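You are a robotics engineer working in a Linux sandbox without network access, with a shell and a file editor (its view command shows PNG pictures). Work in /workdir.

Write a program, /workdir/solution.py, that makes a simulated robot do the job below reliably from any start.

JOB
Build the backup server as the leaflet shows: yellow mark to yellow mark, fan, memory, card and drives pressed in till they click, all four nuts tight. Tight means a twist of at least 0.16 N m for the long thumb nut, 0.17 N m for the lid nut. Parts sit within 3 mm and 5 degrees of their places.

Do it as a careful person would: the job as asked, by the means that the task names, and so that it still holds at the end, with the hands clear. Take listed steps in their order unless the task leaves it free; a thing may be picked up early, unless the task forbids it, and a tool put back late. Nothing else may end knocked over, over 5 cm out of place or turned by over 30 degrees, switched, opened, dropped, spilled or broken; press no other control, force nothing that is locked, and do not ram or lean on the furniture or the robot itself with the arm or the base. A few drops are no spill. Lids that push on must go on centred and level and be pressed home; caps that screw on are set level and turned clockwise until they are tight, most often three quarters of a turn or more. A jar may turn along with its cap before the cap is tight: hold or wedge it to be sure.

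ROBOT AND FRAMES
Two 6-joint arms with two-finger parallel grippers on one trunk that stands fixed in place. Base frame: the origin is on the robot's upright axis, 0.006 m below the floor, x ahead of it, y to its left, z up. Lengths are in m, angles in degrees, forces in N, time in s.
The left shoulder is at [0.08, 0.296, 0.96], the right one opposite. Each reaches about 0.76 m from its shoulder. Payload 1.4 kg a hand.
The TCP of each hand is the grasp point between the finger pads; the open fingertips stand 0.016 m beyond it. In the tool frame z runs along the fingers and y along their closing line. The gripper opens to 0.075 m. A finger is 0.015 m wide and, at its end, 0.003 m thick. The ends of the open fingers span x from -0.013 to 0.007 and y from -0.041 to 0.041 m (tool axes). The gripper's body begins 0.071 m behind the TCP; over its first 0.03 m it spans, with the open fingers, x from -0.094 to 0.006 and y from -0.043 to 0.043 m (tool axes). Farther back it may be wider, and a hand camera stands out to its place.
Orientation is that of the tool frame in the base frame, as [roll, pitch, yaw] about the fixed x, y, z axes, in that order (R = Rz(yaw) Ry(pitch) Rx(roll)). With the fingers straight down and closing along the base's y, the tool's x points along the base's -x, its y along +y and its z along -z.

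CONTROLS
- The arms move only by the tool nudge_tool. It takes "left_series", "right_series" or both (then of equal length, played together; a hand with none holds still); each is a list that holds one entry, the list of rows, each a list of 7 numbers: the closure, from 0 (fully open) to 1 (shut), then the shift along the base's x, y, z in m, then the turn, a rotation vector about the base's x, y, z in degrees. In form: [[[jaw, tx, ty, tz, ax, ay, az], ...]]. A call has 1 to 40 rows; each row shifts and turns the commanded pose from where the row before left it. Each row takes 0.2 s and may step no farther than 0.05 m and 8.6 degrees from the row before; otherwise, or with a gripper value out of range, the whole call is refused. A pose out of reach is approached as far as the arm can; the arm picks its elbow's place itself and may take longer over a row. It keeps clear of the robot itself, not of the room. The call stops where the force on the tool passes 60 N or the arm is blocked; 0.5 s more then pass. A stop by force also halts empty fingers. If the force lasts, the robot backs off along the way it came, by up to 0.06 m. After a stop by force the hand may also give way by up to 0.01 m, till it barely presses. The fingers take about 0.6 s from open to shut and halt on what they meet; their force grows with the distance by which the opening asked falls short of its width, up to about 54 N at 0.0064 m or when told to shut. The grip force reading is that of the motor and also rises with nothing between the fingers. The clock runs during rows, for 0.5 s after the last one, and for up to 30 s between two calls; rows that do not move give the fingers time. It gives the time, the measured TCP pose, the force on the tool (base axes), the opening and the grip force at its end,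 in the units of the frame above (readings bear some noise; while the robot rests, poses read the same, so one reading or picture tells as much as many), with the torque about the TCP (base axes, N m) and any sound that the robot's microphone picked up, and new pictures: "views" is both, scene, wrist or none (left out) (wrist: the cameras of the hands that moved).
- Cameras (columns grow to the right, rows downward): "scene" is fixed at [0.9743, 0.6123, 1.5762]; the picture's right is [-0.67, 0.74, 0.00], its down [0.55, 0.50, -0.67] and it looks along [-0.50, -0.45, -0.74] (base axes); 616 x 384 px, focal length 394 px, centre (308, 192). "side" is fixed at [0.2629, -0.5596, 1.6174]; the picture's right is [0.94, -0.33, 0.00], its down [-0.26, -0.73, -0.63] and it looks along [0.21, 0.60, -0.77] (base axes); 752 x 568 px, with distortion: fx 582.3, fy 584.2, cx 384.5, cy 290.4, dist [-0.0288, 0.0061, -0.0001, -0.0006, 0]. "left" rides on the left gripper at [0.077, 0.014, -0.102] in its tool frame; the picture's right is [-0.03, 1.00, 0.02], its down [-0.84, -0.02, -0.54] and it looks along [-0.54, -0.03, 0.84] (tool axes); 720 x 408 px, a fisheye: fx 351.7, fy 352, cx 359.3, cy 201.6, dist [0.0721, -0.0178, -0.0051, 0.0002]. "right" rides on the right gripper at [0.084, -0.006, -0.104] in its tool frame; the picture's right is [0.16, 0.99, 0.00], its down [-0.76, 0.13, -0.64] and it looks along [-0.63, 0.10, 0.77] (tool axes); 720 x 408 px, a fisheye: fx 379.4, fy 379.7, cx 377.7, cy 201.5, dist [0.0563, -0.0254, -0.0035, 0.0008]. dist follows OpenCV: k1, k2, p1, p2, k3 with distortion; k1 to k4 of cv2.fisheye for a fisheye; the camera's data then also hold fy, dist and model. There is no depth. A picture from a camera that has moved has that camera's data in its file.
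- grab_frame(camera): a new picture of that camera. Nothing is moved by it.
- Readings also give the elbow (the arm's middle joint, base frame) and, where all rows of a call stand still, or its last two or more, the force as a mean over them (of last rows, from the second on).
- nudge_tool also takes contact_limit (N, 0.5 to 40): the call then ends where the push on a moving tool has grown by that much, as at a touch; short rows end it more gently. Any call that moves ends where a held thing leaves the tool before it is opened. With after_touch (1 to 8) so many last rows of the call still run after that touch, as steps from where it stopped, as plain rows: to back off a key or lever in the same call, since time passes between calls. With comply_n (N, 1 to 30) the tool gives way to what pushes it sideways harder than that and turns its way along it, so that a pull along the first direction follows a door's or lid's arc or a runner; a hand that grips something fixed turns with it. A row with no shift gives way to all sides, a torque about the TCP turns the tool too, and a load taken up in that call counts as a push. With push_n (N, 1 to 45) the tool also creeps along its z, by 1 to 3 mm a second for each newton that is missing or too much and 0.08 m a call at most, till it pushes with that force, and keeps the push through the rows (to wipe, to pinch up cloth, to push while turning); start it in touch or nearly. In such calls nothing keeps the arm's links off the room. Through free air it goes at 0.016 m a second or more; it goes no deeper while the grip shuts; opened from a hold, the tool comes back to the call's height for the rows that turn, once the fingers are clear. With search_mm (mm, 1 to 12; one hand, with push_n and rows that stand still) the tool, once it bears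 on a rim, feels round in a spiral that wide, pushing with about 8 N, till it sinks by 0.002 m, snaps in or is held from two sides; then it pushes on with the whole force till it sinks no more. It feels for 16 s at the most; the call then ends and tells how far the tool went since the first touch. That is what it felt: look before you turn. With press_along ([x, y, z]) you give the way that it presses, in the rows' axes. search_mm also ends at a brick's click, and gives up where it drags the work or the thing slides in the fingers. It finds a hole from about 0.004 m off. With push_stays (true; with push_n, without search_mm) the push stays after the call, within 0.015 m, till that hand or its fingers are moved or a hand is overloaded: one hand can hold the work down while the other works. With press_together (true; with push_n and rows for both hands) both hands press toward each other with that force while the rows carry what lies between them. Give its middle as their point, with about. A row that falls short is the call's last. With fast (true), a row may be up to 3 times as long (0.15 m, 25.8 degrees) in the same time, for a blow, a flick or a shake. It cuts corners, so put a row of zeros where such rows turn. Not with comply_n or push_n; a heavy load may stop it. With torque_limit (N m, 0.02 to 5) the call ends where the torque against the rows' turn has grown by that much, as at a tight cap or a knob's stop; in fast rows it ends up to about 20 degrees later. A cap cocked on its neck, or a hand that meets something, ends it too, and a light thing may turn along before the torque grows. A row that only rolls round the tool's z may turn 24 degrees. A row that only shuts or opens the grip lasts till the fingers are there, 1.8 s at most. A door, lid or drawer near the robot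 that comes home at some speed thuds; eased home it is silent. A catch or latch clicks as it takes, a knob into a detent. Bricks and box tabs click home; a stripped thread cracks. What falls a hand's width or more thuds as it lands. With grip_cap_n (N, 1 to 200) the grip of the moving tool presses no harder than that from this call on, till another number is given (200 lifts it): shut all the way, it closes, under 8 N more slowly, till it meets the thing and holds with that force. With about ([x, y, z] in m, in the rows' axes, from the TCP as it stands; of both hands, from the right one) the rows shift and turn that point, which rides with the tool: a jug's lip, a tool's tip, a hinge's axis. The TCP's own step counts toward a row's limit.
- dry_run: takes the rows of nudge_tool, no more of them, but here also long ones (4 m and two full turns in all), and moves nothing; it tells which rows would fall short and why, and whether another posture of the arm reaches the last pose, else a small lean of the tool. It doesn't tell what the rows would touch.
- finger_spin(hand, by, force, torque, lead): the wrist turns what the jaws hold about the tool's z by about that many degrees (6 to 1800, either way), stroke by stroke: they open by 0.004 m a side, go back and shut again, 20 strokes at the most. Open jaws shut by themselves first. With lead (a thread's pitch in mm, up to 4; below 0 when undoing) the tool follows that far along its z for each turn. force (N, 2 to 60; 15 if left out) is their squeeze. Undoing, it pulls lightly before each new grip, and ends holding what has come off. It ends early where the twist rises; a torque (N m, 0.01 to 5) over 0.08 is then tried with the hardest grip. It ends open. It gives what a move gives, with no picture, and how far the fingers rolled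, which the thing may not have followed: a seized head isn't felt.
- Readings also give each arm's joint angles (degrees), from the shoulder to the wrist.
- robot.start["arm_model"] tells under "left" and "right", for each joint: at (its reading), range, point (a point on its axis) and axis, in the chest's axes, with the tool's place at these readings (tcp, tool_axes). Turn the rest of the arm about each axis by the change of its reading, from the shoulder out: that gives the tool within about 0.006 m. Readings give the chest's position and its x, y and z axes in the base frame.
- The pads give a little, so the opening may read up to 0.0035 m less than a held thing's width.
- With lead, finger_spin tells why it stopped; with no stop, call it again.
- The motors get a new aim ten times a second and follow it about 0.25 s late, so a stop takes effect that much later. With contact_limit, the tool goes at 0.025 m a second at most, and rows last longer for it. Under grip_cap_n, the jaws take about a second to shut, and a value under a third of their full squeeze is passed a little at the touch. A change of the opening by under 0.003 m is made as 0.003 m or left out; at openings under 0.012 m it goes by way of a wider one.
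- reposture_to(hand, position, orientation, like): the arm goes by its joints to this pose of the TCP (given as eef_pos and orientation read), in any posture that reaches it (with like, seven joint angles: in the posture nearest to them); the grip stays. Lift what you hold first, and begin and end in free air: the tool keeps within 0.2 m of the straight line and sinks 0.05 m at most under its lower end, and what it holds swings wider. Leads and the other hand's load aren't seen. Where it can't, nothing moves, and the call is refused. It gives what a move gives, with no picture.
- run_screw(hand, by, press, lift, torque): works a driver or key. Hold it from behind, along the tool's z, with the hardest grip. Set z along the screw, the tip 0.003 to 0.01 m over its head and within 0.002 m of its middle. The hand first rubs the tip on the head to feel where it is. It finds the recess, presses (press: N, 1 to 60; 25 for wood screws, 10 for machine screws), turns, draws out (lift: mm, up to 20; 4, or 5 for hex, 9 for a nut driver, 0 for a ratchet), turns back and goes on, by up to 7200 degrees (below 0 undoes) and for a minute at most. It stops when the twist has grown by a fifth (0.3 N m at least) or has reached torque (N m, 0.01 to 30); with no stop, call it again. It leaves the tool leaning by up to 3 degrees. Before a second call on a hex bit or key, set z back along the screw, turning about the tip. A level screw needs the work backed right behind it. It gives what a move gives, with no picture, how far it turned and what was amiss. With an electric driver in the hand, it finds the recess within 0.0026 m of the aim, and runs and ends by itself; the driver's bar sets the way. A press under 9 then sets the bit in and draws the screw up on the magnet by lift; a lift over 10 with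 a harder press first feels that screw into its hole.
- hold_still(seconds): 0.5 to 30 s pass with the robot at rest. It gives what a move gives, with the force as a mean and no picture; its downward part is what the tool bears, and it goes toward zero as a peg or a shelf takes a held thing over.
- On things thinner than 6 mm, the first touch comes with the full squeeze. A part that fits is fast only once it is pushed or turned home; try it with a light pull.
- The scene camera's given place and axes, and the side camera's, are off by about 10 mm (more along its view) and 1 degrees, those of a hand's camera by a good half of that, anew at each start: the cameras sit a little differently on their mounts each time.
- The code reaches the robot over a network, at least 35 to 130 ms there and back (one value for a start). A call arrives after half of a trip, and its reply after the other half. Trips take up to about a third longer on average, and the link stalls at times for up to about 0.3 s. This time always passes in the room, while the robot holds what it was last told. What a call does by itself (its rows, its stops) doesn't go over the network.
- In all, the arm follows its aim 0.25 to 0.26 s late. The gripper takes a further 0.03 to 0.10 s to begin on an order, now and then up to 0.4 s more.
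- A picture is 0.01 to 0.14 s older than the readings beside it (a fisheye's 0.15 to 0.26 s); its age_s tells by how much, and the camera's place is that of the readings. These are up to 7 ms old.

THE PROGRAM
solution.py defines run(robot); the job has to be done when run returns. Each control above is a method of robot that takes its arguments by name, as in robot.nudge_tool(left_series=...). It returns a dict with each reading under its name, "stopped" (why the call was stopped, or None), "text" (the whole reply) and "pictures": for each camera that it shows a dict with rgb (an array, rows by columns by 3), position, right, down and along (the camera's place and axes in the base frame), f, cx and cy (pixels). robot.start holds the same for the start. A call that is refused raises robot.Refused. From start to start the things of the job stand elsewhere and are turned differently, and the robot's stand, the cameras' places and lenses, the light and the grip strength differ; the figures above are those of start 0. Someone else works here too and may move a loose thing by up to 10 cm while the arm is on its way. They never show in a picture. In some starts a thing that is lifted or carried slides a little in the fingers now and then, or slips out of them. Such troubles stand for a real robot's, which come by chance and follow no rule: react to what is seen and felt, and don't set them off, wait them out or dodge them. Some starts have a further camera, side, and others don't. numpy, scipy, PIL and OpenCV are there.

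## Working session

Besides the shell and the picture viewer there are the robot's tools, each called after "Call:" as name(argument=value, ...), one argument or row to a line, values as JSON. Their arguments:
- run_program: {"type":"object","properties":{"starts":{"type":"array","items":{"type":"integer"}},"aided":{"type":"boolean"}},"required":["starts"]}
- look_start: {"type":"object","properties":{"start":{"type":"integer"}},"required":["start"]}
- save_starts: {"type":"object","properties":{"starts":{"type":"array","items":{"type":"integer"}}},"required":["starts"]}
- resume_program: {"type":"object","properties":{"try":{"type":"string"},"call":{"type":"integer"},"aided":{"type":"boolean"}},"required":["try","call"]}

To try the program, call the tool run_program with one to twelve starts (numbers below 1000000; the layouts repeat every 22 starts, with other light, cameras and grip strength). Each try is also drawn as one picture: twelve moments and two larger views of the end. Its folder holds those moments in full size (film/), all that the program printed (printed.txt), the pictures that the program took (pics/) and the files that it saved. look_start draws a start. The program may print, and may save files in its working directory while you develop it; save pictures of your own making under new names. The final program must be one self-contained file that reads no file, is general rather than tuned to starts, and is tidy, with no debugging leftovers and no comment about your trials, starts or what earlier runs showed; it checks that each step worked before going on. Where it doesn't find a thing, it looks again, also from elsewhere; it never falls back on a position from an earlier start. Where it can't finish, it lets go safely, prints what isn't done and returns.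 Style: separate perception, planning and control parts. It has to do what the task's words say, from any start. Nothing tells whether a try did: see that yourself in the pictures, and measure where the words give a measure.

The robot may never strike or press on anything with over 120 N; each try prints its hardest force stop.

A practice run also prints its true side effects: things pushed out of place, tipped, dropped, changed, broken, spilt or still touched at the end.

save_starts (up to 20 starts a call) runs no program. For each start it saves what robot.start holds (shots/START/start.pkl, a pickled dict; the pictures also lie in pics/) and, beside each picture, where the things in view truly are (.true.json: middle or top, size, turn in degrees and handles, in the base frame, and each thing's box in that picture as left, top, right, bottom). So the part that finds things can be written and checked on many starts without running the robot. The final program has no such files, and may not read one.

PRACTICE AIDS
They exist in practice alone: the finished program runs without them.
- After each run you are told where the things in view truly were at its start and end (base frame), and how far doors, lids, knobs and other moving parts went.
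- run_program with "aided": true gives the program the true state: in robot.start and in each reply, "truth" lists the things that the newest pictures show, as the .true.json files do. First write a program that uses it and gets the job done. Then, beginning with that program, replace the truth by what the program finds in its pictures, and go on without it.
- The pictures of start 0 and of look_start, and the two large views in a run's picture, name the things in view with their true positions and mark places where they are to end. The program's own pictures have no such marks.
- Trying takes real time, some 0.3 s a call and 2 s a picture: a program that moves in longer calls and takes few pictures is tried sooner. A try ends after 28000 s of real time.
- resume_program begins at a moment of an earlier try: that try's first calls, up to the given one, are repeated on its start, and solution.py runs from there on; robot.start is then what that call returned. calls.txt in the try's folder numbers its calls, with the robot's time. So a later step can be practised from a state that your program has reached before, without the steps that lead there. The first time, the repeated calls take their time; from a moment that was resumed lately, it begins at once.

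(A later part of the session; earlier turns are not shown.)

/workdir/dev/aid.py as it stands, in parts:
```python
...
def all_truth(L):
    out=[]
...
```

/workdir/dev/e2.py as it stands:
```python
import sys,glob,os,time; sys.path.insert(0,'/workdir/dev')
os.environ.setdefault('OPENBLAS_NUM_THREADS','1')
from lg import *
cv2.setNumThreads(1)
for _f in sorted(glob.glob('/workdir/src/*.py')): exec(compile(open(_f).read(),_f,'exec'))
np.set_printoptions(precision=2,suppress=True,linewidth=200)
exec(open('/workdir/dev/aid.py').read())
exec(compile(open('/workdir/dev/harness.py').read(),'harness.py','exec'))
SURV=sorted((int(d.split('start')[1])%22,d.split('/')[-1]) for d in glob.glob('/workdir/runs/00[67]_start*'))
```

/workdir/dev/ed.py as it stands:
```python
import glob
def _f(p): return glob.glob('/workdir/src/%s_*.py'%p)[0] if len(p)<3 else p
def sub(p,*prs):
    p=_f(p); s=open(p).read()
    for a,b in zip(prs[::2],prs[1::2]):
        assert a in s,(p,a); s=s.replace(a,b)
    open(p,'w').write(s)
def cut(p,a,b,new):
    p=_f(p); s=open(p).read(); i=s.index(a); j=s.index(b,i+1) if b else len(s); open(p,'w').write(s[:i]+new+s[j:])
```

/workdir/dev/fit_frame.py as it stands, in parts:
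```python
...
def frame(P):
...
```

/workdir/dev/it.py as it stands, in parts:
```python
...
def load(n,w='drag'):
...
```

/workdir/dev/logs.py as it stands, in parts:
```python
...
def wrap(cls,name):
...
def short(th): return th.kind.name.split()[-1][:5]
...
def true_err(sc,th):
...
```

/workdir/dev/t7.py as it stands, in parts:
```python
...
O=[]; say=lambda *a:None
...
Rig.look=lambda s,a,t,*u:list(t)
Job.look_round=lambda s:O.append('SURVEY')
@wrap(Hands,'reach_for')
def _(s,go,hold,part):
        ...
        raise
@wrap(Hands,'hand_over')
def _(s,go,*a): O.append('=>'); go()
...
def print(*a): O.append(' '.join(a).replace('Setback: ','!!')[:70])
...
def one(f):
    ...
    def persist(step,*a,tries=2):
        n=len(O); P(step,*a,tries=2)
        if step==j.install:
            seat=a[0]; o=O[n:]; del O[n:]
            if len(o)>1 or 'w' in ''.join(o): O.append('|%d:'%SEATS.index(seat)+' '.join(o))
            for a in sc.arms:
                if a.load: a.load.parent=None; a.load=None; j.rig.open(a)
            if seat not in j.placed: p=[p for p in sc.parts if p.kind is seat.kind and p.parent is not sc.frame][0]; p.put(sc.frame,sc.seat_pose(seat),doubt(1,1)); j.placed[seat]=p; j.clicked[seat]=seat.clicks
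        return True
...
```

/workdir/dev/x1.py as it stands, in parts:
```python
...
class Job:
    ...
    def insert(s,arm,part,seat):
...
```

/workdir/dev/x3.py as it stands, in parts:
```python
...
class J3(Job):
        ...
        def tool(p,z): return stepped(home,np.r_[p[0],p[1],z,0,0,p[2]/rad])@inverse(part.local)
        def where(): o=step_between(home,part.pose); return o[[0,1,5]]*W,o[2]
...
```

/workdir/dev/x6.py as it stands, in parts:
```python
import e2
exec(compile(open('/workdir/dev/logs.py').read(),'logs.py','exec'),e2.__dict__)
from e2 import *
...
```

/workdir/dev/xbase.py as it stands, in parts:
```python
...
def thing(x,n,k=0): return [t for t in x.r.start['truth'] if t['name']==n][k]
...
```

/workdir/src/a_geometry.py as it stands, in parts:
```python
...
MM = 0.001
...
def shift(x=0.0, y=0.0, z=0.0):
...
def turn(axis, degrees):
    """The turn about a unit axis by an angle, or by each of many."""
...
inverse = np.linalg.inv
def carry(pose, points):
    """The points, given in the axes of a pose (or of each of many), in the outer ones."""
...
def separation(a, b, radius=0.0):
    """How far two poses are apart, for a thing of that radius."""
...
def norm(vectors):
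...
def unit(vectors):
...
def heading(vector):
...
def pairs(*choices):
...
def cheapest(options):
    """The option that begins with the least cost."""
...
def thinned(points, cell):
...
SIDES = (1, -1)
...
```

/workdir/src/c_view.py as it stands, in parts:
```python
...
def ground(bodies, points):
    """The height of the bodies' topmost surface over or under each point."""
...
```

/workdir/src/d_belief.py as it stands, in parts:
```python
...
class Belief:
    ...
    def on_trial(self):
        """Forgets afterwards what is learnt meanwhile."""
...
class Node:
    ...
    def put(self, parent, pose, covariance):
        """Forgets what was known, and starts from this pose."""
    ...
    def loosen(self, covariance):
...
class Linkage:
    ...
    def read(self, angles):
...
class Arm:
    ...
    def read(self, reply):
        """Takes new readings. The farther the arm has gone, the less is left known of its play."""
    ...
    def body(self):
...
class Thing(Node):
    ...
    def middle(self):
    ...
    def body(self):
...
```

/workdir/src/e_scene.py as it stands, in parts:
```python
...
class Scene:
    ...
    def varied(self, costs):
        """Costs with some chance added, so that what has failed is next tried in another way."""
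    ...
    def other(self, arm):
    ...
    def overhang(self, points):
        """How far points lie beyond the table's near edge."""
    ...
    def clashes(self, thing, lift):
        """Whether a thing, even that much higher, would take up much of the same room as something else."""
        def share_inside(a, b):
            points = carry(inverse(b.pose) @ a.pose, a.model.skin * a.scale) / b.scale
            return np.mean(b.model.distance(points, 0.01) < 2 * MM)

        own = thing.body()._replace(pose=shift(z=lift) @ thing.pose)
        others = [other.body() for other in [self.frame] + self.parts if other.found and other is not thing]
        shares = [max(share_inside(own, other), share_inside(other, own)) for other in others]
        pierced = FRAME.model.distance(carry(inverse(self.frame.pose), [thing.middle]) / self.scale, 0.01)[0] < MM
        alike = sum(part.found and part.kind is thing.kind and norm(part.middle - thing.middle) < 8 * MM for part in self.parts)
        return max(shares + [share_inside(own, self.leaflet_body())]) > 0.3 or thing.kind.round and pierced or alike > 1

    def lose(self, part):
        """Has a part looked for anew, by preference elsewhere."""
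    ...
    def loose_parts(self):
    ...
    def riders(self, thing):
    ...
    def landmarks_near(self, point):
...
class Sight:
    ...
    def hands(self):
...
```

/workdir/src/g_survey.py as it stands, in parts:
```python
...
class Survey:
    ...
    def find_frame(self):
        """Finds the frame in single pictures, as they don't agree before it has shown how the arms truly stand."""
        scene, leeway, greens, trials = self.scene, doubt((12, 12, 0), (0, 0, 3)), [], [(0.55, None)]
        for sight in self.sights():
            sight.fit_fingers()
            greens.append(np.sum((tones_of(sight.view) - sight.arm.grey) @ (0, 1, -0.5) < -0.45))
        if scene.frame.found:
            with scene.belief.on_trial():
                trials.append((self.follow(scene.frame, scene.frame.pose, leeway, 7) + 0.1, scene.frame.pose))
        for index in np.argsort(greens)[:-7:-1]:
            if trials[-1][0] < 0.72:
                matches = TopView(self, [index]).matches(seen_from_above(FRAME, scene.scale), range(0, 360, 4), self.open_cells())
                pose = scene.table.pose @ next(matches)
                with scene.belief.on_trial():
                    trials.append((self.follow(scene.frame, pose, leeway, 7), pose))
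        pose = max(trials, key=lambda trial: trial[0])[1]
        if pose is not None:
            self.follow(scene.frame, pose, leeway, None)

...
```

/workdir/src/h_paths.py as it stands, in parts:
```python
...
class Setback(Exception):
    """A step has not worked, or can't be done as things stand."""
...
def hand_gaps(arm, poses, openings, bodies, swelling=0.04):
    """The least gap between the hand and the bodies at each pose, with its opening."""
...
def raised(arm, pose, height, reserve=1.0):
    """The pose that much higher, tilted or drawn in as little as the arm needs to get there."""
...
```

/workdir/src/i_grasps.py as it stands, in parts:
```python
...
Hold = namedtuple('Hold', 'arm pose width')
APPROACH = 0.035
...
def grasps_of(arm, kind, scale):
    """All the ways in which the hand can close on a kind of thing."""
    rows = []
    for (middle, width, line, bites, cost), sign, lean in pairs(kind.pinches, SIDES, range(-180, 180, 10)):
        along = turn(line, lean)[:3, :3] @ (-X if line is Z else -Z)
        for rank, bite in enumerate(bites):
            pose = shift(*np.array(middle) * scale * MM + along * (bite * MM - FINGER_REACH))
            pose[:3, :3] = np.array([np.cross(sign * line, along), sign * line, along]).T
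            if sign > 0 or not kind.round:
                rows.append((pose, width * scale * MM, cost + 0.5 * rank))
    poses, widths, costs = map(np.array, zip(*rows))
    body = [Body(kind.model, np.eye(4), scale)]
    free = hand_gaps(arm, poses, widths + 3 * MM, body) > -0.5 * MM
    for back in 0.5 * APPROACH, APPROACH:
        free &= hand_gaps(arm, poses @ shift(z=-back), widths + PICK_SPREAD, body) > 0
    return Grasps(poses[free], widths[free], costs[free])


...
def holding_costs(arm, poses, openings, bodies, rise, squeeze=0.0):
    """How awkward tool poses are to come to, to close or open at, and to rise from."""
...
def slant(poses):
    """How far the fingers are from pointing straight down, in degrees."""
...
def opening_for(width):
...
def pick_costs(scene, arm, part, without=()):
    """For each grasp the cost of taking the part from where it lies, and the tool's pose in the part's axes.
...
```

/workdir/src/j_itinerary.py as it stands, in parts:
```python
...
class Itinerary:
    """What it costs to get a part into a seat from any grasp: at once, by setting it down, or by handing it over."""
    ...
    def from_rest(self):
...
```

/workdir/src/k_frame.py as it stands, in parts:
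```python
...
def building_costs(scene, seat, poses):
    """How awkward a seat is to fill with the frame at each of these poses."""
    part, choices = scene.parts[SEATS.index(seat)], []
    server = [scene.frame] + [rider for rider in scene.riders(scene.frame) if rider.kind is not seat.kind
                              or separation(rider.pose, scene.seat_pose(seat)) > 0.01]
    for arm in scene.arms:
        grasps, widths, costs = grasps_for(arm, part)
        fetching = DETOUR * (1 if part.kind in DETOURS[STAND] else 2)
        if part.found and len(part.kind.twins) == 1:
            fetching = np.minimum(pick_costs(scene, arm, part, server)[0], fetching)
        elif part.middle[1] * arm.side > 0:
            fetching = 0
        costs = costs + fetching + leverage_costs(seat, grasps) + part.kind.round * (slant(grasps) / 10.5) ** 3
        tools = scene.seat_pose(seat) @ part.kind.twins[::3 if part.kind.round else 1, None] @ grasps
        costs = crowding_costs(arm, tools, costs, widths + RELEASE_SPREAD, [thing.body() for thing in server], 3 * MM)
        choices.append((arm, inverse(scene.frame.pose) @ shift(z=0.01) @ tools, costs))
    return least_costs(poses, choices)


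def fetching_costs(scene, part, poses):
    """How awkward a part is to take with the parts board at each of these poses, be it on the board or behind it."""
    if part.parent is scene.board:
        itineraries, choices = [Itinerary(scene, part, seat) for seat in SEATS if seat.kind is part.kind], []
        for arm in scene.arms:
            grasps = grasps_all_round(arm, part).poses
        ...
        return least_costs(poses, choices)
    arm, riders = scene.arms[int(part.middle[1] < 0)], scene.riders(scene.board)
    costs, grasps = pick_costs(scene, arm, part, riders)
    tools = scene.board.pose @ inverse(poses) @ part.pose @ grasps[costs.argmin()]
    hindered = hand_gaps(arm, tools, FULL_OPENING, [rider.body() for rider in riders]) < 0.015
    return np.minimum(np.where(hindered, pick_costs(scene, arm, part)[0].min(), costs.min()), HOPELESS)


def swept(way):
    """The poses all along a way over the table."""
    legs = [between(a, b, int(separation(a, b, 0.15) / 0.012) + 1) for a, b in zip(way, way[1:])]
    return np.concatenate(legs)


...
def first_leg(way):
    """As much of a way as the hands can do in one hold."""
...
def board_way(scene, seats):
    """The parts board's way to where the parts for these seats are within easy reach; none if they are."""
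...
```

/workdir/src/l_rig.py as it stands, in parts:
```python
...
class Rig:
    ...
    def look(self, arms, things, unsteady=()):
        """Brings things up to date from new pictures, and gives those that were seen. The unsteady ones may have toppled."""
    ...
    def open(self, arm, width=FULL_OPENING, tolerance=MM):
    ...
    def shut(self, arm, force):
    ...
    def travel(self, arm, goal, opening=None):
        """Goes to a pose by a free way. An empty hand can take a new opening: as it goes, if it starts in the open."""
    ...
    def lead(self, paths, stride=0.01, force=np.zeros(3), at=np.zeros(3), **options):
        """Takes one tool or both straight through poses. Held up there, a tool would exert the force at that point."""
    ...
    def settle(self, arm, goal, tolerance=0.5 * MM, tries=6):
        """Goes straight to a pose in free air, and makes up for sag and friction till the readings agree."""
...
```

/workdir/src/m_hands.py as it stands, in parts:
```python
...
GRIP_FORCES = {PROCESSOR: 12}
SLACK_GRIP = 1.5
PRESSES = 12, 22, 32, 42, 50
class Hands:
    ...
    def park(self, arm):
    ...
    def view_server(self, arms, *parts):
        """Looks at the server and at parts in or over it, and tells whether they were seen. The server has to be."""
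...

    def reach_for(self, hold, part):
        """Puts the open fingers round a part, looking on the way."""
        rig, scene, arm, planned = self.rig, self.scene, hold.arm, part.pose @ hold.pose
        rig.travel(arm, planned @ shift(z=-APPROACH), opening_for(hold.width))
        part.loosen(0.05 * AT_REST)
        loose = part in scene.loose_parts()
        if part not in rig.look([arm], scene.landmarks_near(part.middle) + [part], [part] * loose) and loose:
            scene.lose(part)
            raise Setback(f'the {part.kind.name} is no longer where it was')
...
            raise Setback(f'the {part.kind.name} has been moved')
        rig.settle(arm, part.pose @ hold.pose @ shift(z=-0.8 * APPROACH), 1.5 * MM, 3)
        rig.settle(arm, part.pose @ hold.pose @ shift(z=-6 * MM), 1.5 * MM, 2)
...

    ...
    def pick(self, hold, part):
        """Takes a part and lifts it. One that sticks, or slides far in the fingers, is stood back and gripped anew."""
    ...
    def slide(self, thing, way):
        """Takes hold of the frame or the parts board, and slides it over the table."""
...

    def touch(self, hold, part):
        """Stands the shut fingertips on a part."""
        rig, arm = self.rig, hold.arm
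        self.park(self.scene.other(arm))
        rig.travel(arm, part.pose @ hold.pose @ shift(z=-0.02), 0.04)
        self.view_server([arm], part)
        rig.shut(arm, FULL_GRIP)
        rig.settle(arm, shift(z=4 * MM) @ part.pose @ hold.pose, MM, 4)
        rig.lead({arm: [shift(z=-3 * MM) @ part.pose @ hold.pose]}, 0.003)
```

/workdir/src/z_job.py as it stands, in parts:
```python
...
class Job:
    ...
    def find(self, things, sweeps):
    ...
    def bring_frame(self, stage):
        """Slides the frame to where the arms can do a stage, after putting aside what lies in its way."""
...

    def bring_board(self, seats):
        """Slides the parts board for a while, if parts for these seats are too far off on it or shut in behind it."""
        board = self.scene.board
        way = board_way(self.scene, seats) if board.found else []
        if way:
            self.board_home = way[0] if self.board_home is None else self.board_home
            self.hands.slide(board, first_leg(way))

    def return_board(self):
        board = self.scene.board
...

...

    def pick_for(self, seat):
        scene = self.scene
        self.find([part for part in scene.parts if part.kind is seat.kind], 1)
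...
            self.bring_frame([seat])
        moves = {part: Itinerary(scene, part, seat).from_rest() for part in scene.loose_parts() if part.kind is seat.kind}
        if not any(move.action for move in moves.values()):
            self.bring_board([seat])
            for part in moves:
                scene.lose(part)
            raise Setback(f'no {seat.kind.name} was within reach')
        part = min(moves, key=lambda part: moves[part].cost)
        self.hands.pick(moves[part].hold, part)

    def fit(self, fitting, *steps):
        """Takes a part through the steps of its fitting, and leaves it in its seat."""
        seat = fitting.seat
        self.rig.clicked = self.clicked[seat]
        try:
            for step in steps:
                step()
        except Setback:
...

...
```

View /workdir/v/a.png

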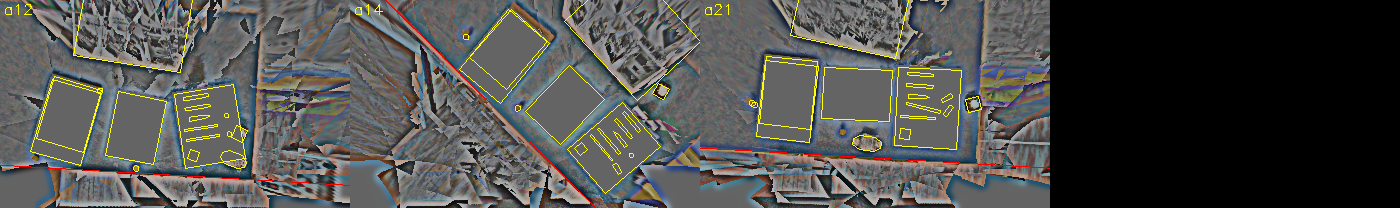

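```bash
cd /workdir/dev; cat > tmp.py <<'E'
from ed import *
sub('e','norm(part.middle - thing.middle) < 8 * MM','norm(part.middle - thing.middle) < 0.018')
sub('i','pairs(kind.pinches, SIDES, range(-180, 180, 10))','pairs(kind.pinches, SIDES, (*range(-180, 180, 10), -45, 45))')
s=open('/workdir/src/i_grasps.py').read()+'''

def rake_costs(scene, arm, part, without=()):
    """The costs of standing the shut fingertips on a loose part in many ways, and the tool's poses in the part's axes."""
    top = part.middle * (1, 1, 0) + ground([part.body()], part.middle + carry(turn(Z, range(0, 360, 45)), [3 * MM * X])).max() * Z
    ways = pairs(range(-30, 31, 15), range(0, 76, 5), (0, -90, 90))
    poses = shift(*top) @ turn(Z, heading(top - arm.linkage.root)) @ [
        turn(Z, bearing) @ turn(Y, 180 - tilt) @ turn(Z, roll) @ shift(z=-FINGER_REACH) for bearing, tilt, roll in ways]
    costs = holding_costs(arm, poses, 0.0, scene.bodies(without=[part, *without]), 0.03) + np.square(slant(poses) / 40)
    return scene.varied(costs), inverse(part.pose) @ poses


def rake_way(scene, part):
    """The hold with which a part that no hand can take is dragged over level ground to where one can, and that move."""
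    arm, bodies = min(scene.arms, key=lambda arm: norm(part.middle - arm.linkage.root)), scene.bodies(without=[part])
    costs, holds = rake_costs(scene, arm, part)
    moves = carry(turn(Z, range(0, 360, 15)), np.outer(np.arange(0, 0.21, 0.01), X))
    foot = thinned(carry(part.pose, part.kind.model.skin * part.scale) * (1, 1, 0), 0.006)
    feet = moves[:, :, None] + foot + np.minimum(0.2 * norm(moves), 0.008)[..., None, None] * unit(foot - foot.mean(0))
    heights = ground(bodies, feet)
    uneven = np.maximum(heights.max(-1) - heights[0, 0].max(), heights[0, 0].min() - heights.min(-1)) > 1.5 * MM
    moves = moves[(np.cumsum(uneven | (scene.overhang(feet).max(-1) > -0.025), axis=1) == 0) & (norm(moves) > 0.035)]
    options = [(np.inf, None, None)]
    for move in sorted(thinned(moves, 0.035), key=lambda move: norm(part.middle + move - arm.linkage.root))[:16]:
        start = shift(*move) @ part.pose
        hauling = costs + holding_costs(arm, start @ holds, 0.0, bodies, 0.03)
        with part.supposed_at(start):
            options.append((hauling.min() / 3 + pick_costs(scene, arm, part)[0].min() + 20 * norm(move), holds[hauling.argmin()], move))
    cost, pose, move = cheapest(options)
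    if not np.isfinite(cost):
        raise Setback(f'the {part.kind.name} cannot be drawn within reach')
    return Hold(arm, pose, 0.0), move
'''
open('/workdir/src/i_grasps.py','w').write(s)
cut('k','    arm, riders = scene.arms[int(part.middle[1] < 0)]','def swept','''    arm, riders = scene.arms[int(part.middle[1] < 0)], scene.riders(scene.board)
    for reaching in pick_costs, rake_costs:
        costs, holds = reaching(scene, arm, part, [scene.board, *riders])
        if np.isfinite(costs.min()):
            break
    tools = scene.board.pose @ inverse(poses) @ part.pose @ holds[costs.argmin()]
    hindered = hand_gaps(arm, tools, FULL_OPENING, [thing.body() for thing in (scene.board, *riders)]) < 0.012
    return np.minimum(np.where(hindered, reaching(scene, arm, part)[0].min(), costs.min()), HOPELESS)


''')
sub('k','''        fetching = DETOUR * (1 if part.kind in DETOURS[STAND] else 2)
        if part.found and len(part.kind.twins) == 1:''','''        fetching = DETOUR * (6 if part.kind is LID else 1 if part.kind in DETOURS[STAND] else 2)
        if part.found and (part.kind is LID or len(part.kind.twins) == 1):''')
sub('m','''        part.loosen(0.05 * AT_REST)
        loose = part in scene.loose_parts()
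        if part not in rig.look([arm], scene.landmarks_near(part.middle) + [part], [part] * loose) and loose:
            scene.lose(part)
            raise Setback(f'the {part.kind.name} is no longer where it was')
        if separation(planned, part.pose @ hold.pose, 0.03) > 0.02:
            raise Setback(f'the {part.kind.name} has been moved')
''','''        self.confirm(hold, part)
''','''        rig, scene, arm, planned = self.rig, self.scene, hold.arm, part.pose @ hold.pose
        rig.travel(arm, planned @ shift(z=-APPROACH), opening_for(hold.width))
''','''        rig, arm = self.rig, hold.arm
        rig.travel(arm, part.pose @ hold.pose @ shift(z=-APPROACH), opening_for(hold.width))
''','''    def reach_for(self''','''    def confirm(self, hold, part):
        """Looks from close by whether a part still lies as it did when the hold on it was planned."""
        scene, planned = self.scene, part.pose @ hold.pose
        loose = part in scene.loose_parts()
        part.loosen(0.05 * AT_REST)
        if part not in self.rig.look([hold.arm], scene.landmarks_near(part.middle) + [part], [part] * loose) and loose:
            scene.lose(part)
            raise Setback(f'the {part.kind.name} is no longer where it was')
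        if separation(planned, part.pose @ hold.pose, 0.03) > 0.02:
            raise Setback(f'the {part.kind.name} has been moved')

    def reach_for(self''')
cut('m','    def touch(self, hold, part):',None,'''    def touch(self, hold, part):
        """Stands the shut fingertips on a part."""
        rig, arm = self.rig, hold.arm
        self.park(self.scene.other(arm))
        rig.travel(arm, shift(z=0.012 * (slant(part.pose @ hold.pose) > 40)) @ part.pose @ hold.pose @ shift(z=-0.02), 0.04)
        if part in self.scene.loose_parts():
            self.confirm(hold, part)
        else:
            self.view_server([arm], part)
        rig.shut(arm, FULL_GRIP)
        rig.settle(arm, shift(z=4 * MM) @ part.pose @ hold.pose, MM, 4)
        rig.lead({arm: [shift(z=-3 * MM) @ part.pose @ hold.pose]}, 0.003)

    def rake(self, part):
        """Drags a part under the fingertips to where it can be taken."""
        hold, move = rake_way(self.scene, part)
        rig, arm = self.rig, hold.arm
        self.touch(hold, part)
        start = arm.tool.pose
        rig.lead({arm: [start, start, shift(*move) @ start]}, 0.005, -RAKING_PUSH * Z, part.middle)
        part.put(part.parent, shift(*(arm.tool.pose - start)[:2, 3]) @ part.pose, AT_REST)
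        rig.lead({arm: [arm.tool.pose, raised(arm, arm.tool.pose, 0.04, 0)]}, 0.007)
        rig.open(arm, 0.04)
        if not rig.look([arm], [part], [part]):
            part.parent = None
            raise Setback(f'the {part.kind.name} has not followed the fingertips')
''')
sub('m','SLACK_GRIP = 1.5','SLACK_GRIP, RAKING_PUSH = 1.5, 3.5')
cut('z','    def bring_board','    def return_board','''    def bring_board(self, seats):
        """Slides the parts board for a while, if parts for these seats are too far off on it or shut in behind it."""
        board = self.scene.board
        way = board_way(self.scene, seats) if board.found else []
        if way:
            self.board_home = way[0] if self.board_home is None else self.board_home
            self.hands.slide(board, first_leg(way))

''')
cut('z','        moves = {part: Itinerary','    def fit(','''        for remedies in range(3):
            moves = {part: Itinerary(scene, part, seat).from_rest() for part in scene.loose_parts() if part.kind is seat.kind}
            part = min(moves, key=lambda part: (moves[part].cost, norm(part.middle)), default=None)
            if part and moves[part].action:
                return self.hands.pick(moves[part].hold, part)
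            if not (part and scene.variety) or remedies == 2:
                break
            if remedies:
                self.hands.rake(part)
            else:
                self.bring_board([seat])
        for part in moves:
            scene.lose(part)
        raise Setback(f'no {seat.kind.name} was within reach')

''')
sub('/workdir/dev/t7.py',"@wrap(Hands,'hand_over')","""@wrap(Hands,'rake')
def _(s,go,p):
    a=p.middle; go(); O.append('RAKE %s %s'%(((p.middle-a)*1e3).round()[:2],[round(slant(x.tool.pose)) for x in s.scene.arms]))
@wrap(Hands,'hand_over')""","Job.look_round=lambda s:O.append('SURVEY')","Job.look_round=lambda s:O.append('SURVEY')\nScene.lose=lambda s,p:None")
sub('/workdir/dev/logs.py',"@wrap(Hands,'hand_over')","""@wrap(Hands,'rake')
def _(s,go,p):
    a=p.middle; say('* rake #%d'%D.n,short(p)); go(); say('* raked',((p.middle-a)*1e3).round()[:2],true_err(s.scene,p))
@wrap(Hands,'hand_over')""")
E
PYTHONPATH=. python tmp.py; sed -n '/^class Node/,/^class Linkage\|^JOINT_LOW/p' ../src/d_belief.py; grep -n -B1 -A12 "def on_trial" ../src/d_belief.py; grep -n -A4 "^def thinned" ../src/a_geometry.py
```

```text
class Node:
    """An unknown pose that rides on its parent."""

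    def __init__(self, belief, parent, local, covariance):
        self.belief, self.parent, self.local = belief, parent, local
        self.slots = belief.add(self, covariance)

    def move(self, step):
        self.local = stepped(self.local, step)

    @property
    def base(self):
        return self.parent.pose if self.parent else np.eye(4)

    @property
    def pose(self):
        return self.base @ self.local

    def slopes(self, point):
        """How a point riding on this node shifts and turns (base axes) with each unknown."""
        slopes = self.parent.slopes(point) if self.parent else np.zeros((6, len(self.belief)))
        slopes[:, self.slots] = swung(point - self.pose[:3, 3]) @ step_axes(self.base)
        return slopes

    def ride_on(self, parent, covariance):
        """Goes over to another parent where it is, give or take the covariance (that parent's axes)."""
        pose = self.pose
        slopes = step_axes(parent.pose).T @ (self.slopes(pose[:3, 3]) - parent.slopes(pose[:3, 3]))
        self.belief.restate(self.slots, slopes, covariance)
        self.parent, self.local = parent, inverse(parent.pose) @ pose

    def put(self, parent, pose, covariance):
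        """Forgets what was known, and starts from this pose."""
        self.belief.restate(self.slots, np.zeros((6, len(self.belief))), covariance)
        self.parent, self.local = parent, inverse(parent.pose) @ pose

    def loosen(self, covariance):
        self.belief.covariance[self.slots, self.slots] += covariance


UPPER_ARM, FOREARM, WRIST = 0.264, float(np.hypot(0.245, 0.06)), 0.074
LINKS = (shift(), Z), (shift(0.02), Y), (shift(z=UPPER_ARM), Y), (shift(z=FOREARM), Y), (shift(z=WRIST), X), (shift(), Z)
FLANGE_TO_TOOL = np.array([0.044, 0, 0.1662])
JOINT_LOW = np.array([-69, -60, 8, -74, -88, -117.5])
44-    @contextmanager
45:    def on_trial(self):
46-        """Forgets afterwards what is learnt meanwhile."""
47-        covariance, states = self.covariance.copy(), [dict(vars(unknown)) for unknown in self.unknowns]
48-        yield
49-        self.covariance = covariance
50-        for unknown, state in zip(self.unknowns, states):
51-            vars(unknown).update(state)
52-
53-    def restate(self, slots, slopes, covariance):
54-        """Makes the error in these slots the given mix of all errors, plus a new one."""
55-        self.covariance[slots] = slopes @ self.covariance
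56-        self.covariance[:, slots] = self.covariance @ slopes.T
57-        self.covariance[slots, slots] += covariance
136:def thinned(points, cell):
137-    return points[np.unique(np.floor(points / cell), axis=0, return_index=True)[1]]
138-
139-
140-SIDES = (1, -1)
```

```bash
cd /workdir/dev; cat > tmp.py <<'E'
from ed import *
sub('i','''        with part.supposed_at(start):
''','''        with scene.belief.on_trial():
            part.put(part.parent, start, AT_REST)
''')
cut('z','    def pick_for','    def fit(','''    def pick_for(self, seat):
        """Picks up a part for the seat. Where none can be got there even after a new survey, things are first moved about."""
        scene = self.scene
        self.find([part for part in scene.parts if part.kind is seat.kind], 1)
        if separation(self.frame_place, scene.frame.pose, 0.12) > 0.03:
            self.bring_frame([seat])
        parts = [part for part in scene.loose_parts() if part.kind is seat.kind]
        remedies = [(self.bring_frame, [seat]), (self.bring_board, [seat])] + [(self.hands.rake, part) for part in parts]
        while parts:
            cost, hold, part = cheapest([(*Itinerary(scene, part, seat).from_rest()[:2], part) for part in parts])
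            if np.isfinite(cost):
                return self.hands.pick(hold, part)
            if not (remedies and scene.variety):
                break
            remedy, subject = remedies.pop(0)
            remedy(subject)
        for part in parts:
            scene.lose(part)
        raise Setback(f'no {seat.kind.name} was within reach')

''')
sub('/workdir/dev/t7.py','P(step,*a,tries=2)','P(step,*a,tries=3)')
E
PYTHONPATH=. python tmp.py; python ac.py a21 | head -3 | cut -c1-150;  time python t7.py a13 a14 a02 a20 2>&1 | cut -c1-900
```

```text
a21 cpu 10+21
   lid nut 13mm 1° | 0.77:2/0 0.52:5/89 0.58:3/89 0.70:1/88 0.94:15/1 0 | g 0.53:1/0 0.51:1/180 0.47:4/90

a02 t836 cpu53 r(0,0) dn FRAME 0.51,-0.07,137 |2:r(80,5) LAY r(45,5) c6 |3:r(50,5) c8 sp135/25 FRAME 0.47,-0.05,143 BOARD -10,-29,17 back l(30,3) dn FRAME 0.53,-0.03,179 FRAME 0.51,-0.00,-145 |10:l(46,30)w8 c8 |12:l(30,3) sp135/25
a13 t712 cpu59 l(0,0) dn FRAME 0.40,-0.02,-84 |3:r(100,5) LAY r(50,5) dn r(0,0) |4:!!no processor fan was within reach. BOARD -80,-10,0 r(47,15)w11 c12 back BOARD -49,0,0 back
a14 t686 cpu47 SURVEY SURVEY FRAME 0.46,-0.14,124 |1:SURVEY !!no heat sink was within reach. SURVEY !!no heat sink was within reach. SURVEY SURVEY !!no heat sink was within reach. |3:r(90,7) LAY r(50,5) dn r(0,0) |4:r(8,1)w8 BOARD -60,-89,0 back |10:l(47,28)w16 c6 |12:!!no lid nut was within reach. RAKE [-65.  26.] [48, 0] l(45,4) dn r(30,3) sp105/34
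a20 t721 cpu36 FRAME 0.46,0.14,179 |3:r(100,7) LAY l(45,5) c7 |4:r(46,16)w8 dn l(0,0) BOARD -80,-9,-23 |7:l(40,9) c9 back BOARD -80,-10,0 back |12:l(20,2) sp105/25
real	1m42.189s
user	3m13.935s
sys	0m2.251s
```

```bash
cd /workdir/dev; python - <<'E'
from e2 import *
sc=pickle.load(open('/workdir/surv/found_a21.sc','rb')); print([(p.middle*1e3).round() for p in sc.parts[-2:]],sc.table.pose[2,3])
L,ref=pickle.load(open('/workdir/surv/a21.pkl','rb')); T=all_truth([(0,r) for r in L]); print(len(L),[ (t['centre']) for t in T if 'lid nut' in t['name']])
E
```

```text
[array([518., 491., 753.]), array([512., 481., 764.])] 0.7425591708845247
7 [[0.517, 0.49, 0.748], [0.397, 0.126, 0.748]]
```

```bash
cd /workdir/dev; cat > tmp.py <<'E'
from ed import *
sub('e','norm(part.middle - thing.middle) < 0.018','norm((part.middle - thing.middle)[:2]) < 0.02')
E
PYTHONPATH=. python tmp.py; python ac.py a21 | head -2 | cut -c1-150; time python t7.py 'a0[013456789]' 'a1[01256789]' a21 2>&1 | cut -c1-420
```

```text
a21 cpu 9+20; 
server frame    1 d 0.0 a 0.0/0.0 fit 0.83/0.83 col 0.00/0.00 n 2.0
a00 t719 cpu40 l(0,0) dn FRAME 0.42,0.10,-92 |3:r(70,7) LAY r(50,4) c10 BOARD -120,-10,-11 back BOARD -99,-49,0 back |11:l(20,2) sp135/25
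a01 t674 cpu44 l(0,0) dn FRAME 0.42,-0.03,-98 |3:r(100,5) LAY r(50,5) c8 BOARD -60,-10,0 back |11:l(0,0) dn r(0,0)
a03 t644 cpu38 l(0,0) dn FRAME 0.39,0.01,-93 |3:r(45,5) dn r(0,0) BOARD -60,-10,0 back
a04 t830 cpu47 l(10,1) dn r(0,0) dn FRAME 0.41,0.04,-89 |3:r(90,5) LAY r(50,5) c8 FRAME 0.48,0.06,-47 FRAME 0.44,0.01,1 BOARD -99,-10,0 |9:r(40,8) c6 back FRAME 0.47,0.06,31
a05 t758 cpu44 FRAME 0.43,0.08,-5 |1:r(42,5)w25 |2:r(50,5) dn r(20,2) |3:r(90,7) LAY r(45,5) c7 BOARD -99,10,0 |7:r(90,33) => l(20,2) back BOARD -99,-50,48 back |11:l(20,2) sp120/25
a06 t577 cpu33 FRAME 0.41,0.07,-5 |3:r(60,6) c14 |4:r(21,15)w17
a07 t723 cpu46 r(0,0) dn FRAME 0.41,-0.06,-90 |2:r(100,5) LAY r(50,5) dn r(0,0) |3:r(100,7) LAY r(50,5) dn r(0,0) |4:r(50,2) dn r(0,0) BOARD -49,0,0 back
a08 t669 cpu39 r(10,1) dn r(20,2) dn FRAME 0.43,0.03,92 BOARD -80,-10,0 back |12:r(10,1) sp150/25
a09 t615 cpu44 l(0,0) dn FRAME 0.39,-0.04,94 BOARD -60,-10,0 back
a10 t808 cpu54 r(20,2) dn FRAME 0.50,0.08,62 FRAME 0.44,0.06,92 FRAME 0.44,0.05,92 |2:r(40,4) c6 |3:r(110,7) LAY r(50,5) dn r(0,0) |4:r(31,1)w8 BOARD -40,-40,5 back BOARD -120,-10,0 |9:r(40,8) c7 back |12:r(20,2) sp120/34
a11 t626 cpu40 l(0,0) dn FRAME 0.40,-0.01,-89 BOARD -70,-20,0 back
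a12 t538 cpu59 l(0,0) dn FRAME 0.40,0.10,-174 |6:r(30,19) c6 |12:!!no lid nut was within reach. !!the lid nut cannot be drawn within reach. SURVEY !!the lid nut cannot be drawn within reach.
a15 t618 cpu42 l(0,0) dn FRAME 0.39,-0.04,-82 BOARD -89,0,0 back
a16 t789 cpu58 r(0,0) dn l(10,1) dn l(10,1) dn FRAME 0.60,0.02,51 FRAME 0.46,0.01,87 |7:r(90,33) => l(30,3) BOARD -80,-10,0 back |12:l(10,1) dn r(10,1) sp135/25
a17 t704 cpu43 l(0,0) dn FRAME 0.44,-0.10,-91 |2:r(45,5) c6 |3:r(90,7) LAY r(45,5) dn r(0,0) |4:r(46,2)w8 dn r(0,0) BOARD -60,-10,0 back
a18 t729 cpu52 r(10,1) dn l(10,1) dn l(0,0) dn FRAME 0.41,-0.02,-89 |2:r(50,5) dn r(0,0) |3:r(50,5) dn r(0,0) BOARD -70,-20,0 back |11:l(10,1) dn r(0,0)
a19 t732 cpu43 l(0,0) dn r(0,0) dn FRAME 0.47,-0.07,87 |3:r(60,6) dn r(0,0) BOARD -40,-10,0 back BOARD -109,10,5 back |12:r(10,1) sp150/25
a21 t905 cpu54 r(0,0) dn r(20,2) dn FRAME 0.42,0.07,-93 |2:r(90,5) LAY r(45,5) c8 |3:r(100,7) LAY r(50,5) c8 FRAME 0.49,0.08,-51 FRAME 0.45,0.05,-3 FRAME 0.49,0.08,-51 FRAME 0.43,0.06,-93 BOARD -90,-19,0 back |11:r(10,1) sp150/34
real	7m22.838s
user	13m31.173s
sys	0m8.944s
```

```bash
cd /workdir/dev; cp ../src/k_frame.py /tmp/k.py; sed -i 's/6 if part.kind is LID else 1 if/1 if/; s/(part.kind is LID or len(part.kind.twins) == 1)/len(part.kind.twins) == 1/' ../src/k_frame.py; python t7.py a04 a21 a10 a16 2>&1 | cut -c1-420; cp /tmp/k.py ../src/k_frame.py
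```

```text
a04 t830 cpu48 l(10,1) dn r(0,0) dn FRAME 0.41,0.04,-89 |3:r(90,5) LAY r(50,5) c8 FRAME 0.48,0.06,-47 FRAME 0.44,0.01,1 BOARD -99,-10,0 |9:r(40,8) c6 back FRAME 0.47,0.06,31
a10 t808 cpu50 r(20,2) dn FRAME 0.50,0.08,62 FRAME 0.44,0.06,92 FRAME 0.44,0.05,92 |2:r(40,4) c6 |3:r(110,7) LAY r(50,5) dn r(0,0) |4:r(31,1)w8 BOARD -40,-40,5 back BOARD -120,-10,0 |9:r(40,8) c7 back |12:r(20,2) sp120/34
a16 t789 cpu56 r(0,0) dn l(10,1) dn l(10,1) dn FRAME 0.60,0.02,51 FRAME 0.46,0.01,87 |7:r(90,33) => l(30,3) BOARD -80,-10,0 back |12:l(10,1) dn r(10,1) sp135/25
a21 t900 cpu53 r(0,0) dn r(20,2) dn FRAME 0.42,0.07,-93 |2:r(90,5) LAY r(45,5) c8 |3:r(100,7) LAY r(50,5) c8 FRAME 0.49,0.08,-51 FRAME 0.45,0.05,-3 FRAME 0.49,0.08,-51 FRAME 0.42,0.07,-93 BOARD -80,-10,0 back |11:r(20,2) sp150/25
```

```bash
cd /workdir; grep -c "6 if part.kind is LID" src/k_frame.py; rm -rf src_020; cp -r src src_020; cat solution.py; cat src/*.py > /tmp/s.py; python -m pyflakes /tmp/s.py 2>&1 | head; python -c "import sys; sys.path.insert(0,'/tmp'); import s"; df -h /workdir | tail -1; cat dev/dg.sh
```

```text
1
import sys; sys.path.insert(0,'/workdir/dev')
from x6 import run
python3.13: No module named pyflakes
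/dev/vda        252G   32G   51G  39% /
r=$1; shift
for s in "$@"; do echo "=== $s"; grep -E '^(\* (STEP|slid|survey)|!!)' ../runs/${r}_start$s/say.txt | sed -E 's/Setback: //; s/^\* STEP ([0-9]+).*/S\1/; s/ scale [0-9.]+//; s/^\* //; s/ off .*//; s/\[ +/[/g; s/  +/ /g; s/ the / /g' | cut -c1-75 | tr '\n' ';' ; echo; done
```

Call:
run_program(
  starts=[134,137,145,146,152,153],
  aided=true,
)

```text
start 134: the program ran to its end; ended at 2416 s after 1504 calls; force stops 0; side effects: none; picture: runs/020_start134/film.png
truly, at the start (base frame, m): server frame middle [0.589, -0.066, 0.797], turned 138.0 degrees; processor middle [0.362, -0.146, 0.758], turned 169.0 degrees; heat sink middle [0.29, -0.097, 0.752], turned -136.0 degrees; server lid middle [0.748, 0.166, 0.763], turned 142.0 degrees; long thumb nut middle [0.334, -0.32, 0.756], turned 5.0 degrees; long thumb nut middle [0.359, -0.363, 0.756], turned -12.0 degrees; processor fan middle [0.533, -0.461, 0.746], turned -43.0 degrees; memory module middle [0.386, -0.232, 0.764], turned -128.0 degrees; memory module middle [0.419, -0.258, 0.764], turned -128.0 degrees; network card middle [0.452, -0.282, 0.776], turned 142.0 degrees; backup drive middle [0.487, -0.31, 0.784], turned -38.0 degrees; backup drive middle [0.522, -0.337, 0.784], turned -38.0 degrees; lid nut middle [0.491, 0.145, 0.747], turned -94.0 degrees; lid nut middle [0.388, -0.01, 0.747], turned -91.0 degrees; server parts board middle [0.396, -0.286, 0.753], turned -128.0 degrees
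truly, at the end (base frame, m): server frame middle [0.525, -0.006, 0.797], turned -145.0 degrees; processor middle [0.542, 0.006, 0.76], turned -145.0 degrees; heat sink middle [0.542, 0.005, 0.775], turned -145.0 degrees; server lid middle [0.525, -0.006, 0.856], turned -145.0 degrees; long thumb nut middle [0.504, -0.021, 0.788], turned 113.0 degrees; long thumb nut middle [0.58, 0.033, 0.789], turned 64.0 degrees; processor fan middle [0.542, 0.005, 0.792], turned -55.0 degrees; memory module middle [0.579, -0.046, 0.771], turned -145.0 degrees; memory module middle [0.506, 0.057, 0.771], turned -145.0 degrees; network card middle [0.614, 0.057, 0.782], turned -145.0 degrees; backup drive middle [0.463, -0.05, 0.788], turned 36.0 degrees; backup drive middle [0.437, -0.069, 0.788], turned 35.0 degrees; lid nut middle [0.475, -0.156, 0.852], turned -68.0 degrees; lid nut middle [0.575, 0.143, 0.852], turned 116.0 degrees; server parts board middle [0.391, -0.286, 0.753], turned -129.0 degrees
The server is built.

start 137: the program ran to its end; ended at 2636 s after 1482 calls; force stops 0; side effects: none; picture: runs/020_start137/film.png
truly, at the start (base frame, m): server frame middle [0.523, 0.132, 0.797], turned -19.0 degrees; processor middle [0.414, -0.086, 0.759], turned 139.0 degrees; heat sink middle [0.707, -0.267, 0.753], turned 61.0 degrees; server lid middle [0.573, 0.38, 0.765], turned 165.0 degrees; long thumb nut middle [0.449, -0.247, 0.757], turned -2.0 degrees; long thumb nut middle [0.546, -0.275, 0.757], turned -8.0 degrees; processor fan middle [0.612, -0.321, 0.757], turned 11.0 degrees; memory module middle [0.474, -0.141, 0.766], turned -101.0 degrees; memory module middle [0.513, -0.149, 0.766], turned -101.0 degrees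; network card middle [0.544, -0.185, 0.762], turned -97.0 degrees; backup drive middle [0.596, -0.165, 0.784], turned -11.0 degrees; backup drive middle [0.657, -0.16, 0.784], turned -9.0 degrees; lid nut middle [0.358, 0.297, 0.749], turned -99.0 degrees; lid nut middle [0.356, 0.248, 0.749], turned -160.0 degrees; lid board middle [0.554, 0.376, 0.745], turned -107.0 degrees; server parts board middle [0.508, -0.184, 0.755], turned -101.0 degrees
truly, at the end (base frame, m): server frame middle [0.448, 0.106, 0.797], turned 1.0 degrees; heat sink middle [0.429, 0.106, 0.776], turned 1.0 degrees; server lid middle [0.449, 0.106, 0.853], turned -179.0 degrees; long thumb nut middle [0.473, 0.106, 0.788], turned -105.0 degrees; long thumb nut middle [0.384, 0.104, 0.789], turned -36.0 degrees; processor fan middle [0.429, 0.106, 0.792], turned 1.0 degrees; memory module middle [0.427, 0.166, 0.772], turned 1.0 degrees; memory module middle [0.429, 0.044, 0.772], turned 1.0 degrees; network card middle [0.344, 0.103, 0.783], turned 1.0 degrees; backup drive middle [0.522, 0.107, 0.789], turned 1.0 degrees; backup drive middle [0.708, -0.176, 0.746], turned 159.0 degrees; lid nut middle [0.329, 0.014, 0.85], turned -83.0 degrees; lid nut middle [0.568, 0.198, 0.85], turned 41.0 degrees; lid board middle [0.554, 0.376, 0.745], turned -107.0 degrees; server parts board middle [0.507, -0.176, 0.755], turned -101.0 degrees
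Not done: backup drive, lid nut.

start 145: the program ran to its end; ended at 2334 s after 1338 calls; force stops 0; side effects: none; picture: runs/020_start145/film.png
truly, at the start (base frame, m): server frame middle [0.526, -0.003, 0.786], turned -85.0 degrees; processor middle [0.381, -0.213, 0.749], turned 157.0 degrees; heat sink middle [0.328, -0.385, 0.751], turned 9.0 degrees; server lid middle [0.524, 0.299, 0.753], turned 178.0 degrees; long thumb nut middle [0.429, -0.366, 0.76], turned 173.0 degrees; long thumb nut middle [0.527, -0.373, 0.747], turned 103.0 degrees; processor fan middle [0.744, -0.259, 0.738], turned -76.0 degrees; memory module middle [0.44, -0.266, 0.755], turned -95.0 degrees; memory module middle [0.481, -0.27, 0.755], turned -95.0 degrees; network card middle [0.527, -0.279, 0.766], turned -179.0 degrees; backup drive middle [0.562, -0.276, 0.774], turned -5.0 degrees; backup drive middle [0.604, -0.28, 0.774], turned -5.0 degrees; lid nut middle [0.39, 0.065, 0.739], turned 129.0 degrees; lid nut middle [0.29, 0.276, 0.739], turned -2.0 degrees; lid board middle [0.499, 0.3, 0.734], turned -92.0 degrees; server parts board middle [0.476, -0.305, 0.745], turned -95.0 degrees
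truly, at the end (base frame, m): server frame middle [0.402, -0.019, 0.786], turned -85.0 degrees; processor middle [0.4, 0.001, 0.751], turned -85.0 degrees; heat sink middle [0.401, 0.0, 0.765], turned 95.0 degrees; server lid middle [0.402, -0.02, 0.842], turned 95.0 degrees; long thumb nut middle [0.404, -0.043, 0.778], turned 102.0 degrees; long thumb nut middle [0.396, 0.045, 0.778], turned -165.0 degrees; processor fan middle [0.401, 0.0, 0.782], turned 5.0 degrees; memory module middle [0.46, 0.006, 0.761], turned -85.0 degrees; memory module middle [0.34, -0.005, 0.761], turned -84.0 degrees; network card middle [0.392, 0.084, 0.772], turned -84.0 degrees; backup drive middle [0.408, -0.091, 0.778], turned -84.0 degrees; backup drive middle [0.411, -0.121, 0.778], turned 96.0 degrees; lid nut middle [0.501, -0.131, 0.839], turned -123.0 degrees; lid nut middle [0.302, 0.093, 0.839], turned 154.0 degrees; server parts board middle [0.472, -0.3, 0.745], turned -94.0 degrees; lid board middle [0.499, 0.3, 0.734], turned -92.0 degrees
truly, parts that move: door lever turns from 0 (shut) to 40 (open) degrees: -0 at the start, -0 to -0 on the way, -0 at the end
The server is built.

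start 146: the program ran to its end; ended at 2120 s after 1195 calls; force stops 1, the hardest at 60 N; side effects: none; picture: runs/020_start146/film.png
truly, at the start (base frame, m): server frame middle [0.51, -0.17, 0.797], turned 135.0 degrees; processor middle [0.333, -0.232, 0.761], turned -50.0 degrees; heat sink middle [0.226, -0.497, 0.756], turned 142.0 degrees; server lid middle [0.736, 0.051, 0.766], turned 139.0 degrees; long thumb nut middle [0.254, -0.377, 0.759], turned 128.0 degrees; long thumb nut middle [0.306, -0.431, 0.772], turned 160.0 degrees; processor fan middle [0.561, -0.554, 0.751], turned -31.0 degrees; memory module middle [0.338, -0.313, 0.767], turned -140.0 degrees; memory module middle [0.363, -0.343, 0.767], turned -140.0 degrees; network card middle [0.371, -0.385, 0.778], turned -51.0 degrees; backup drive middle [0.413, -0.403, 0.785], turned -50.0 degrees; backup drive middle [0.44, -0.434, 0.785], turned -50.0 degrees; lid nut middle [0.5, 0.017, 0.752], turned 81.0 degrees; lid nut middle [0.791, 0.221, 0.752], turned -4.0 degrees; server parts board middle [0.336, -0.364, 0.757], turned -140.0 degrees
truly, at the end (base frame, m): server frame middle [0.461, -0.155, 0.797], turned 123.0 degrees; processor middle [0.472, -0.171, 0.763], turned 123.0 degrees; heat sink middle [0.47, -0.171, 0.777], turned 123.0 degrees; server lid middle [0.46, -0.155, 0.851], turned 123.0 degrees; long thumb nut middle [0.495, -0.207, 0.789], turned -94.0 degrees; processor fan middle [0.47, -0.171, 0.793], turned 33.0 degrees; memory module middle [0.422, -0.203, 0.773], turned 123.0 degrees; memory module middle [0.52, -0.14, 0.773], turned 123.0 degrees; network card middle [0.515, -0.239, 0.784], turned 123.0 degrees; backup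 drive middle [0.423, -0.096, 0.789], turned -57.0 degrees; backup drive middle [0.407, -0.071, 0.789], turned -57.0 degrees; lid nut middle [0.326, -0.103, 0.848], turned -7.0 degrees; lid nut middle [0.596, -0.207, 0.848], turned 146.0 degrees; server parts board middle [0.335, -0.355, 0.757], turned -144.0 degrees
The server is built.

start 152: the program ran to its end; ended at 2171 s after 1324 calls; force stops 0; side effects: none; picture: runs/020_start152/film.png
truly, at the start (base frame, m): server frame middle [0.505, 0.168, 0.789], turned 179.0 degrees; processor middle [0.367, -0.04, 0.75], turned -169.0 degrees; heat sink middle [0.339, -0.181, 0.753], turned 84.0 degrees; server lid middle [0.542, 0.441, 0.754], turned 171.0 degrees; long thumb nut middle [0.452, -0.235, 0.762], turned 49.0 degrees; long thumb nut middle [0.529, -0.21, 0.748], turned 160.0 degrees; processor fan middle [0.738, -0.194, 0.739], turned -155.0 degrees; memory module middle [0.436, -0.083, 0.757], turned -85.0 degrees; memory module middle [0.476, -0.063, 0.757], turned -98.0 degrees; network card middle [0.52, -0.075, 0.768], turned -175.0 degrees; backup drive middle [0.564, -0.072, 0.776], turned 5.0 degrees; backup drive middle [0.608, -0.069, 0.776], turned 5.0 degrees; lid nut middle [0.392, 0.469, 0.747], turned 21.0 degrees; lid nut middle [0.359, 0.417, 0.747], turned 14.0 degrees; server parts board middle [0.48, -0.117, 0.746], turned -85.0 degrees; lid board middle [0.518, 0.445, 0.735], turned -99.0 degrees
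truly, at the end (base frame, m): server frame middle [0.456, 0.147, 0.789], turned 178.0 degrees; processor middle [0.478, 0.146, 0.752], turned 178.0 degrees; heat sink middle [0.476, 0.146, 0.768], turned 178.0 degrees; server lid middle [0.456, 0.147, 0.849], turned 178.0 degrees; long thumb nut middle [0.431, 0.148, 0.78], turned -96.0 degrees; long thumb nut middle [0.524, 0.144, 0.781], turned -159.0 degrees; processor fan middle [0.476, 0.146, 0.785], turned 177.0 degrees; memory module middle [0.475, 0.083, 0.763], turned 178.0 degrees; memory module middle [0.48, 0.21, 0.763], turned 178.0 degrees; network card middle [0.567, 0.143, 0.775], turned 178.0 degrees; backup drive middle [0.38, 0.15, 0.781], turned -2.0 degrees; backup drive middle [0.348, 0.152, 0.781], turned -2.0 degrees; lid nut middle [0.325, 0.059, 0.845], turned -143.0 degrees; lid nut middle [0.587, 0.235, 0.845], turned 127.0 degrees; lid board middle [0.518, 0.445, 0.735], turned -99.0 degrees
The server is built.

start 153: the program ran to its end; ended at 2701 s after 1663 calls; force stops 0; side effects: none; picture: runs/020_start153/film.png
truly, at the start (base frame, m): server frame middle [0.55, 0.069, 0.797], turned -93.0 degrees; processor middle [0.392, -0.128, 0.758], turned 10.0 degrees; heat sink middle [0.354, 0.027, 0.752], turned -98.0 degrees; server lid middle [0.559, 0.341, 0.762], turned 174.0 degrees; long thumb nut middle [0.483, -0.297, 0.756], turned 48.0 degrees; long thumb nut middle [0.534, -0.293, 0.756], turned 39.0 degrees; processor fan middle [0.51, -0.398, 0.747], turned -76.0 degrees; memory module middle [0.456, -0.176, 0.764], turned -93.0 degrees; memory module middle [0.494, -0.197, 0.764], turned 76.0 degrees; network card middle [0.538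, -0.179, 0.776], turned 177.0 degrees; backup drive middle [0.583, -0.183, 0.784], turned -3.0 degrees; backup drive middle [0.627, -0.186, 0.784], turned -3.0 degrees; lid nut middle [0.517, 0.49, 0.748], turned -114.0 degrees; lid nut middle [0.397, 0.126, 0.748], turned -102.0 degrees; lid board middle [0.534, 0.344, 0.743], turned -96.0 degrees; server parts board middle [0.494, -0.215, 0.753], turned -93.0 degrees
truly, at the end (base frame, m): server frame middle [0.419, 0.068, 0.797], turned -91.0 degrees; processor middle [0.419, 0.089, 0.76], turned -91.0 degrees; heat sink middle [0.42, 0.088, 0.775], turned -91.0 degrees; server lid middle [0.418, 0.067, 0.856], turned 89.0 degrees; long thumb nut middle [0.418, 0.042, 0.788], turned -13.0 degrees; long thumb nut middle [0.42, 0.135, 0.789], turned 46.0 degrees; processor fan middle [0.42, 0.088, 0.792], turned -1.0 degrees; memory module middle [0.483, 0.088, 0.771], turned -91.0 degrees; memory module middle [0.495, -0.188, 0.754], turned 63.0 degrees; network card middle [0.421, 0.176, 0.782], turned -91.0 degrees; backup drive middle [0.417, -0.008, 0.788], turned -91.0 degrees; backup drive middle [0.417, -0.04, 0.788], turned 89.0 degrees; lid nut middle [0.517, 0.49, 0.748], turned -114.0 degrees; lid nut middle [0.509, -0.06, 0.852], turned -124.0 degrees; lid board middle [0.534, 0.344, 0.743], turned -96.0 degrees; server parts board middle [0.506, -0.21, 0.753], turned -93.0 degrees
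truly, parts that move: door lever turns from 0 (shut) to 40 (open) degrees: -0 at the start, -0 to -0 on the way, -0 at the end
Not done: memory module, lid nut.
```

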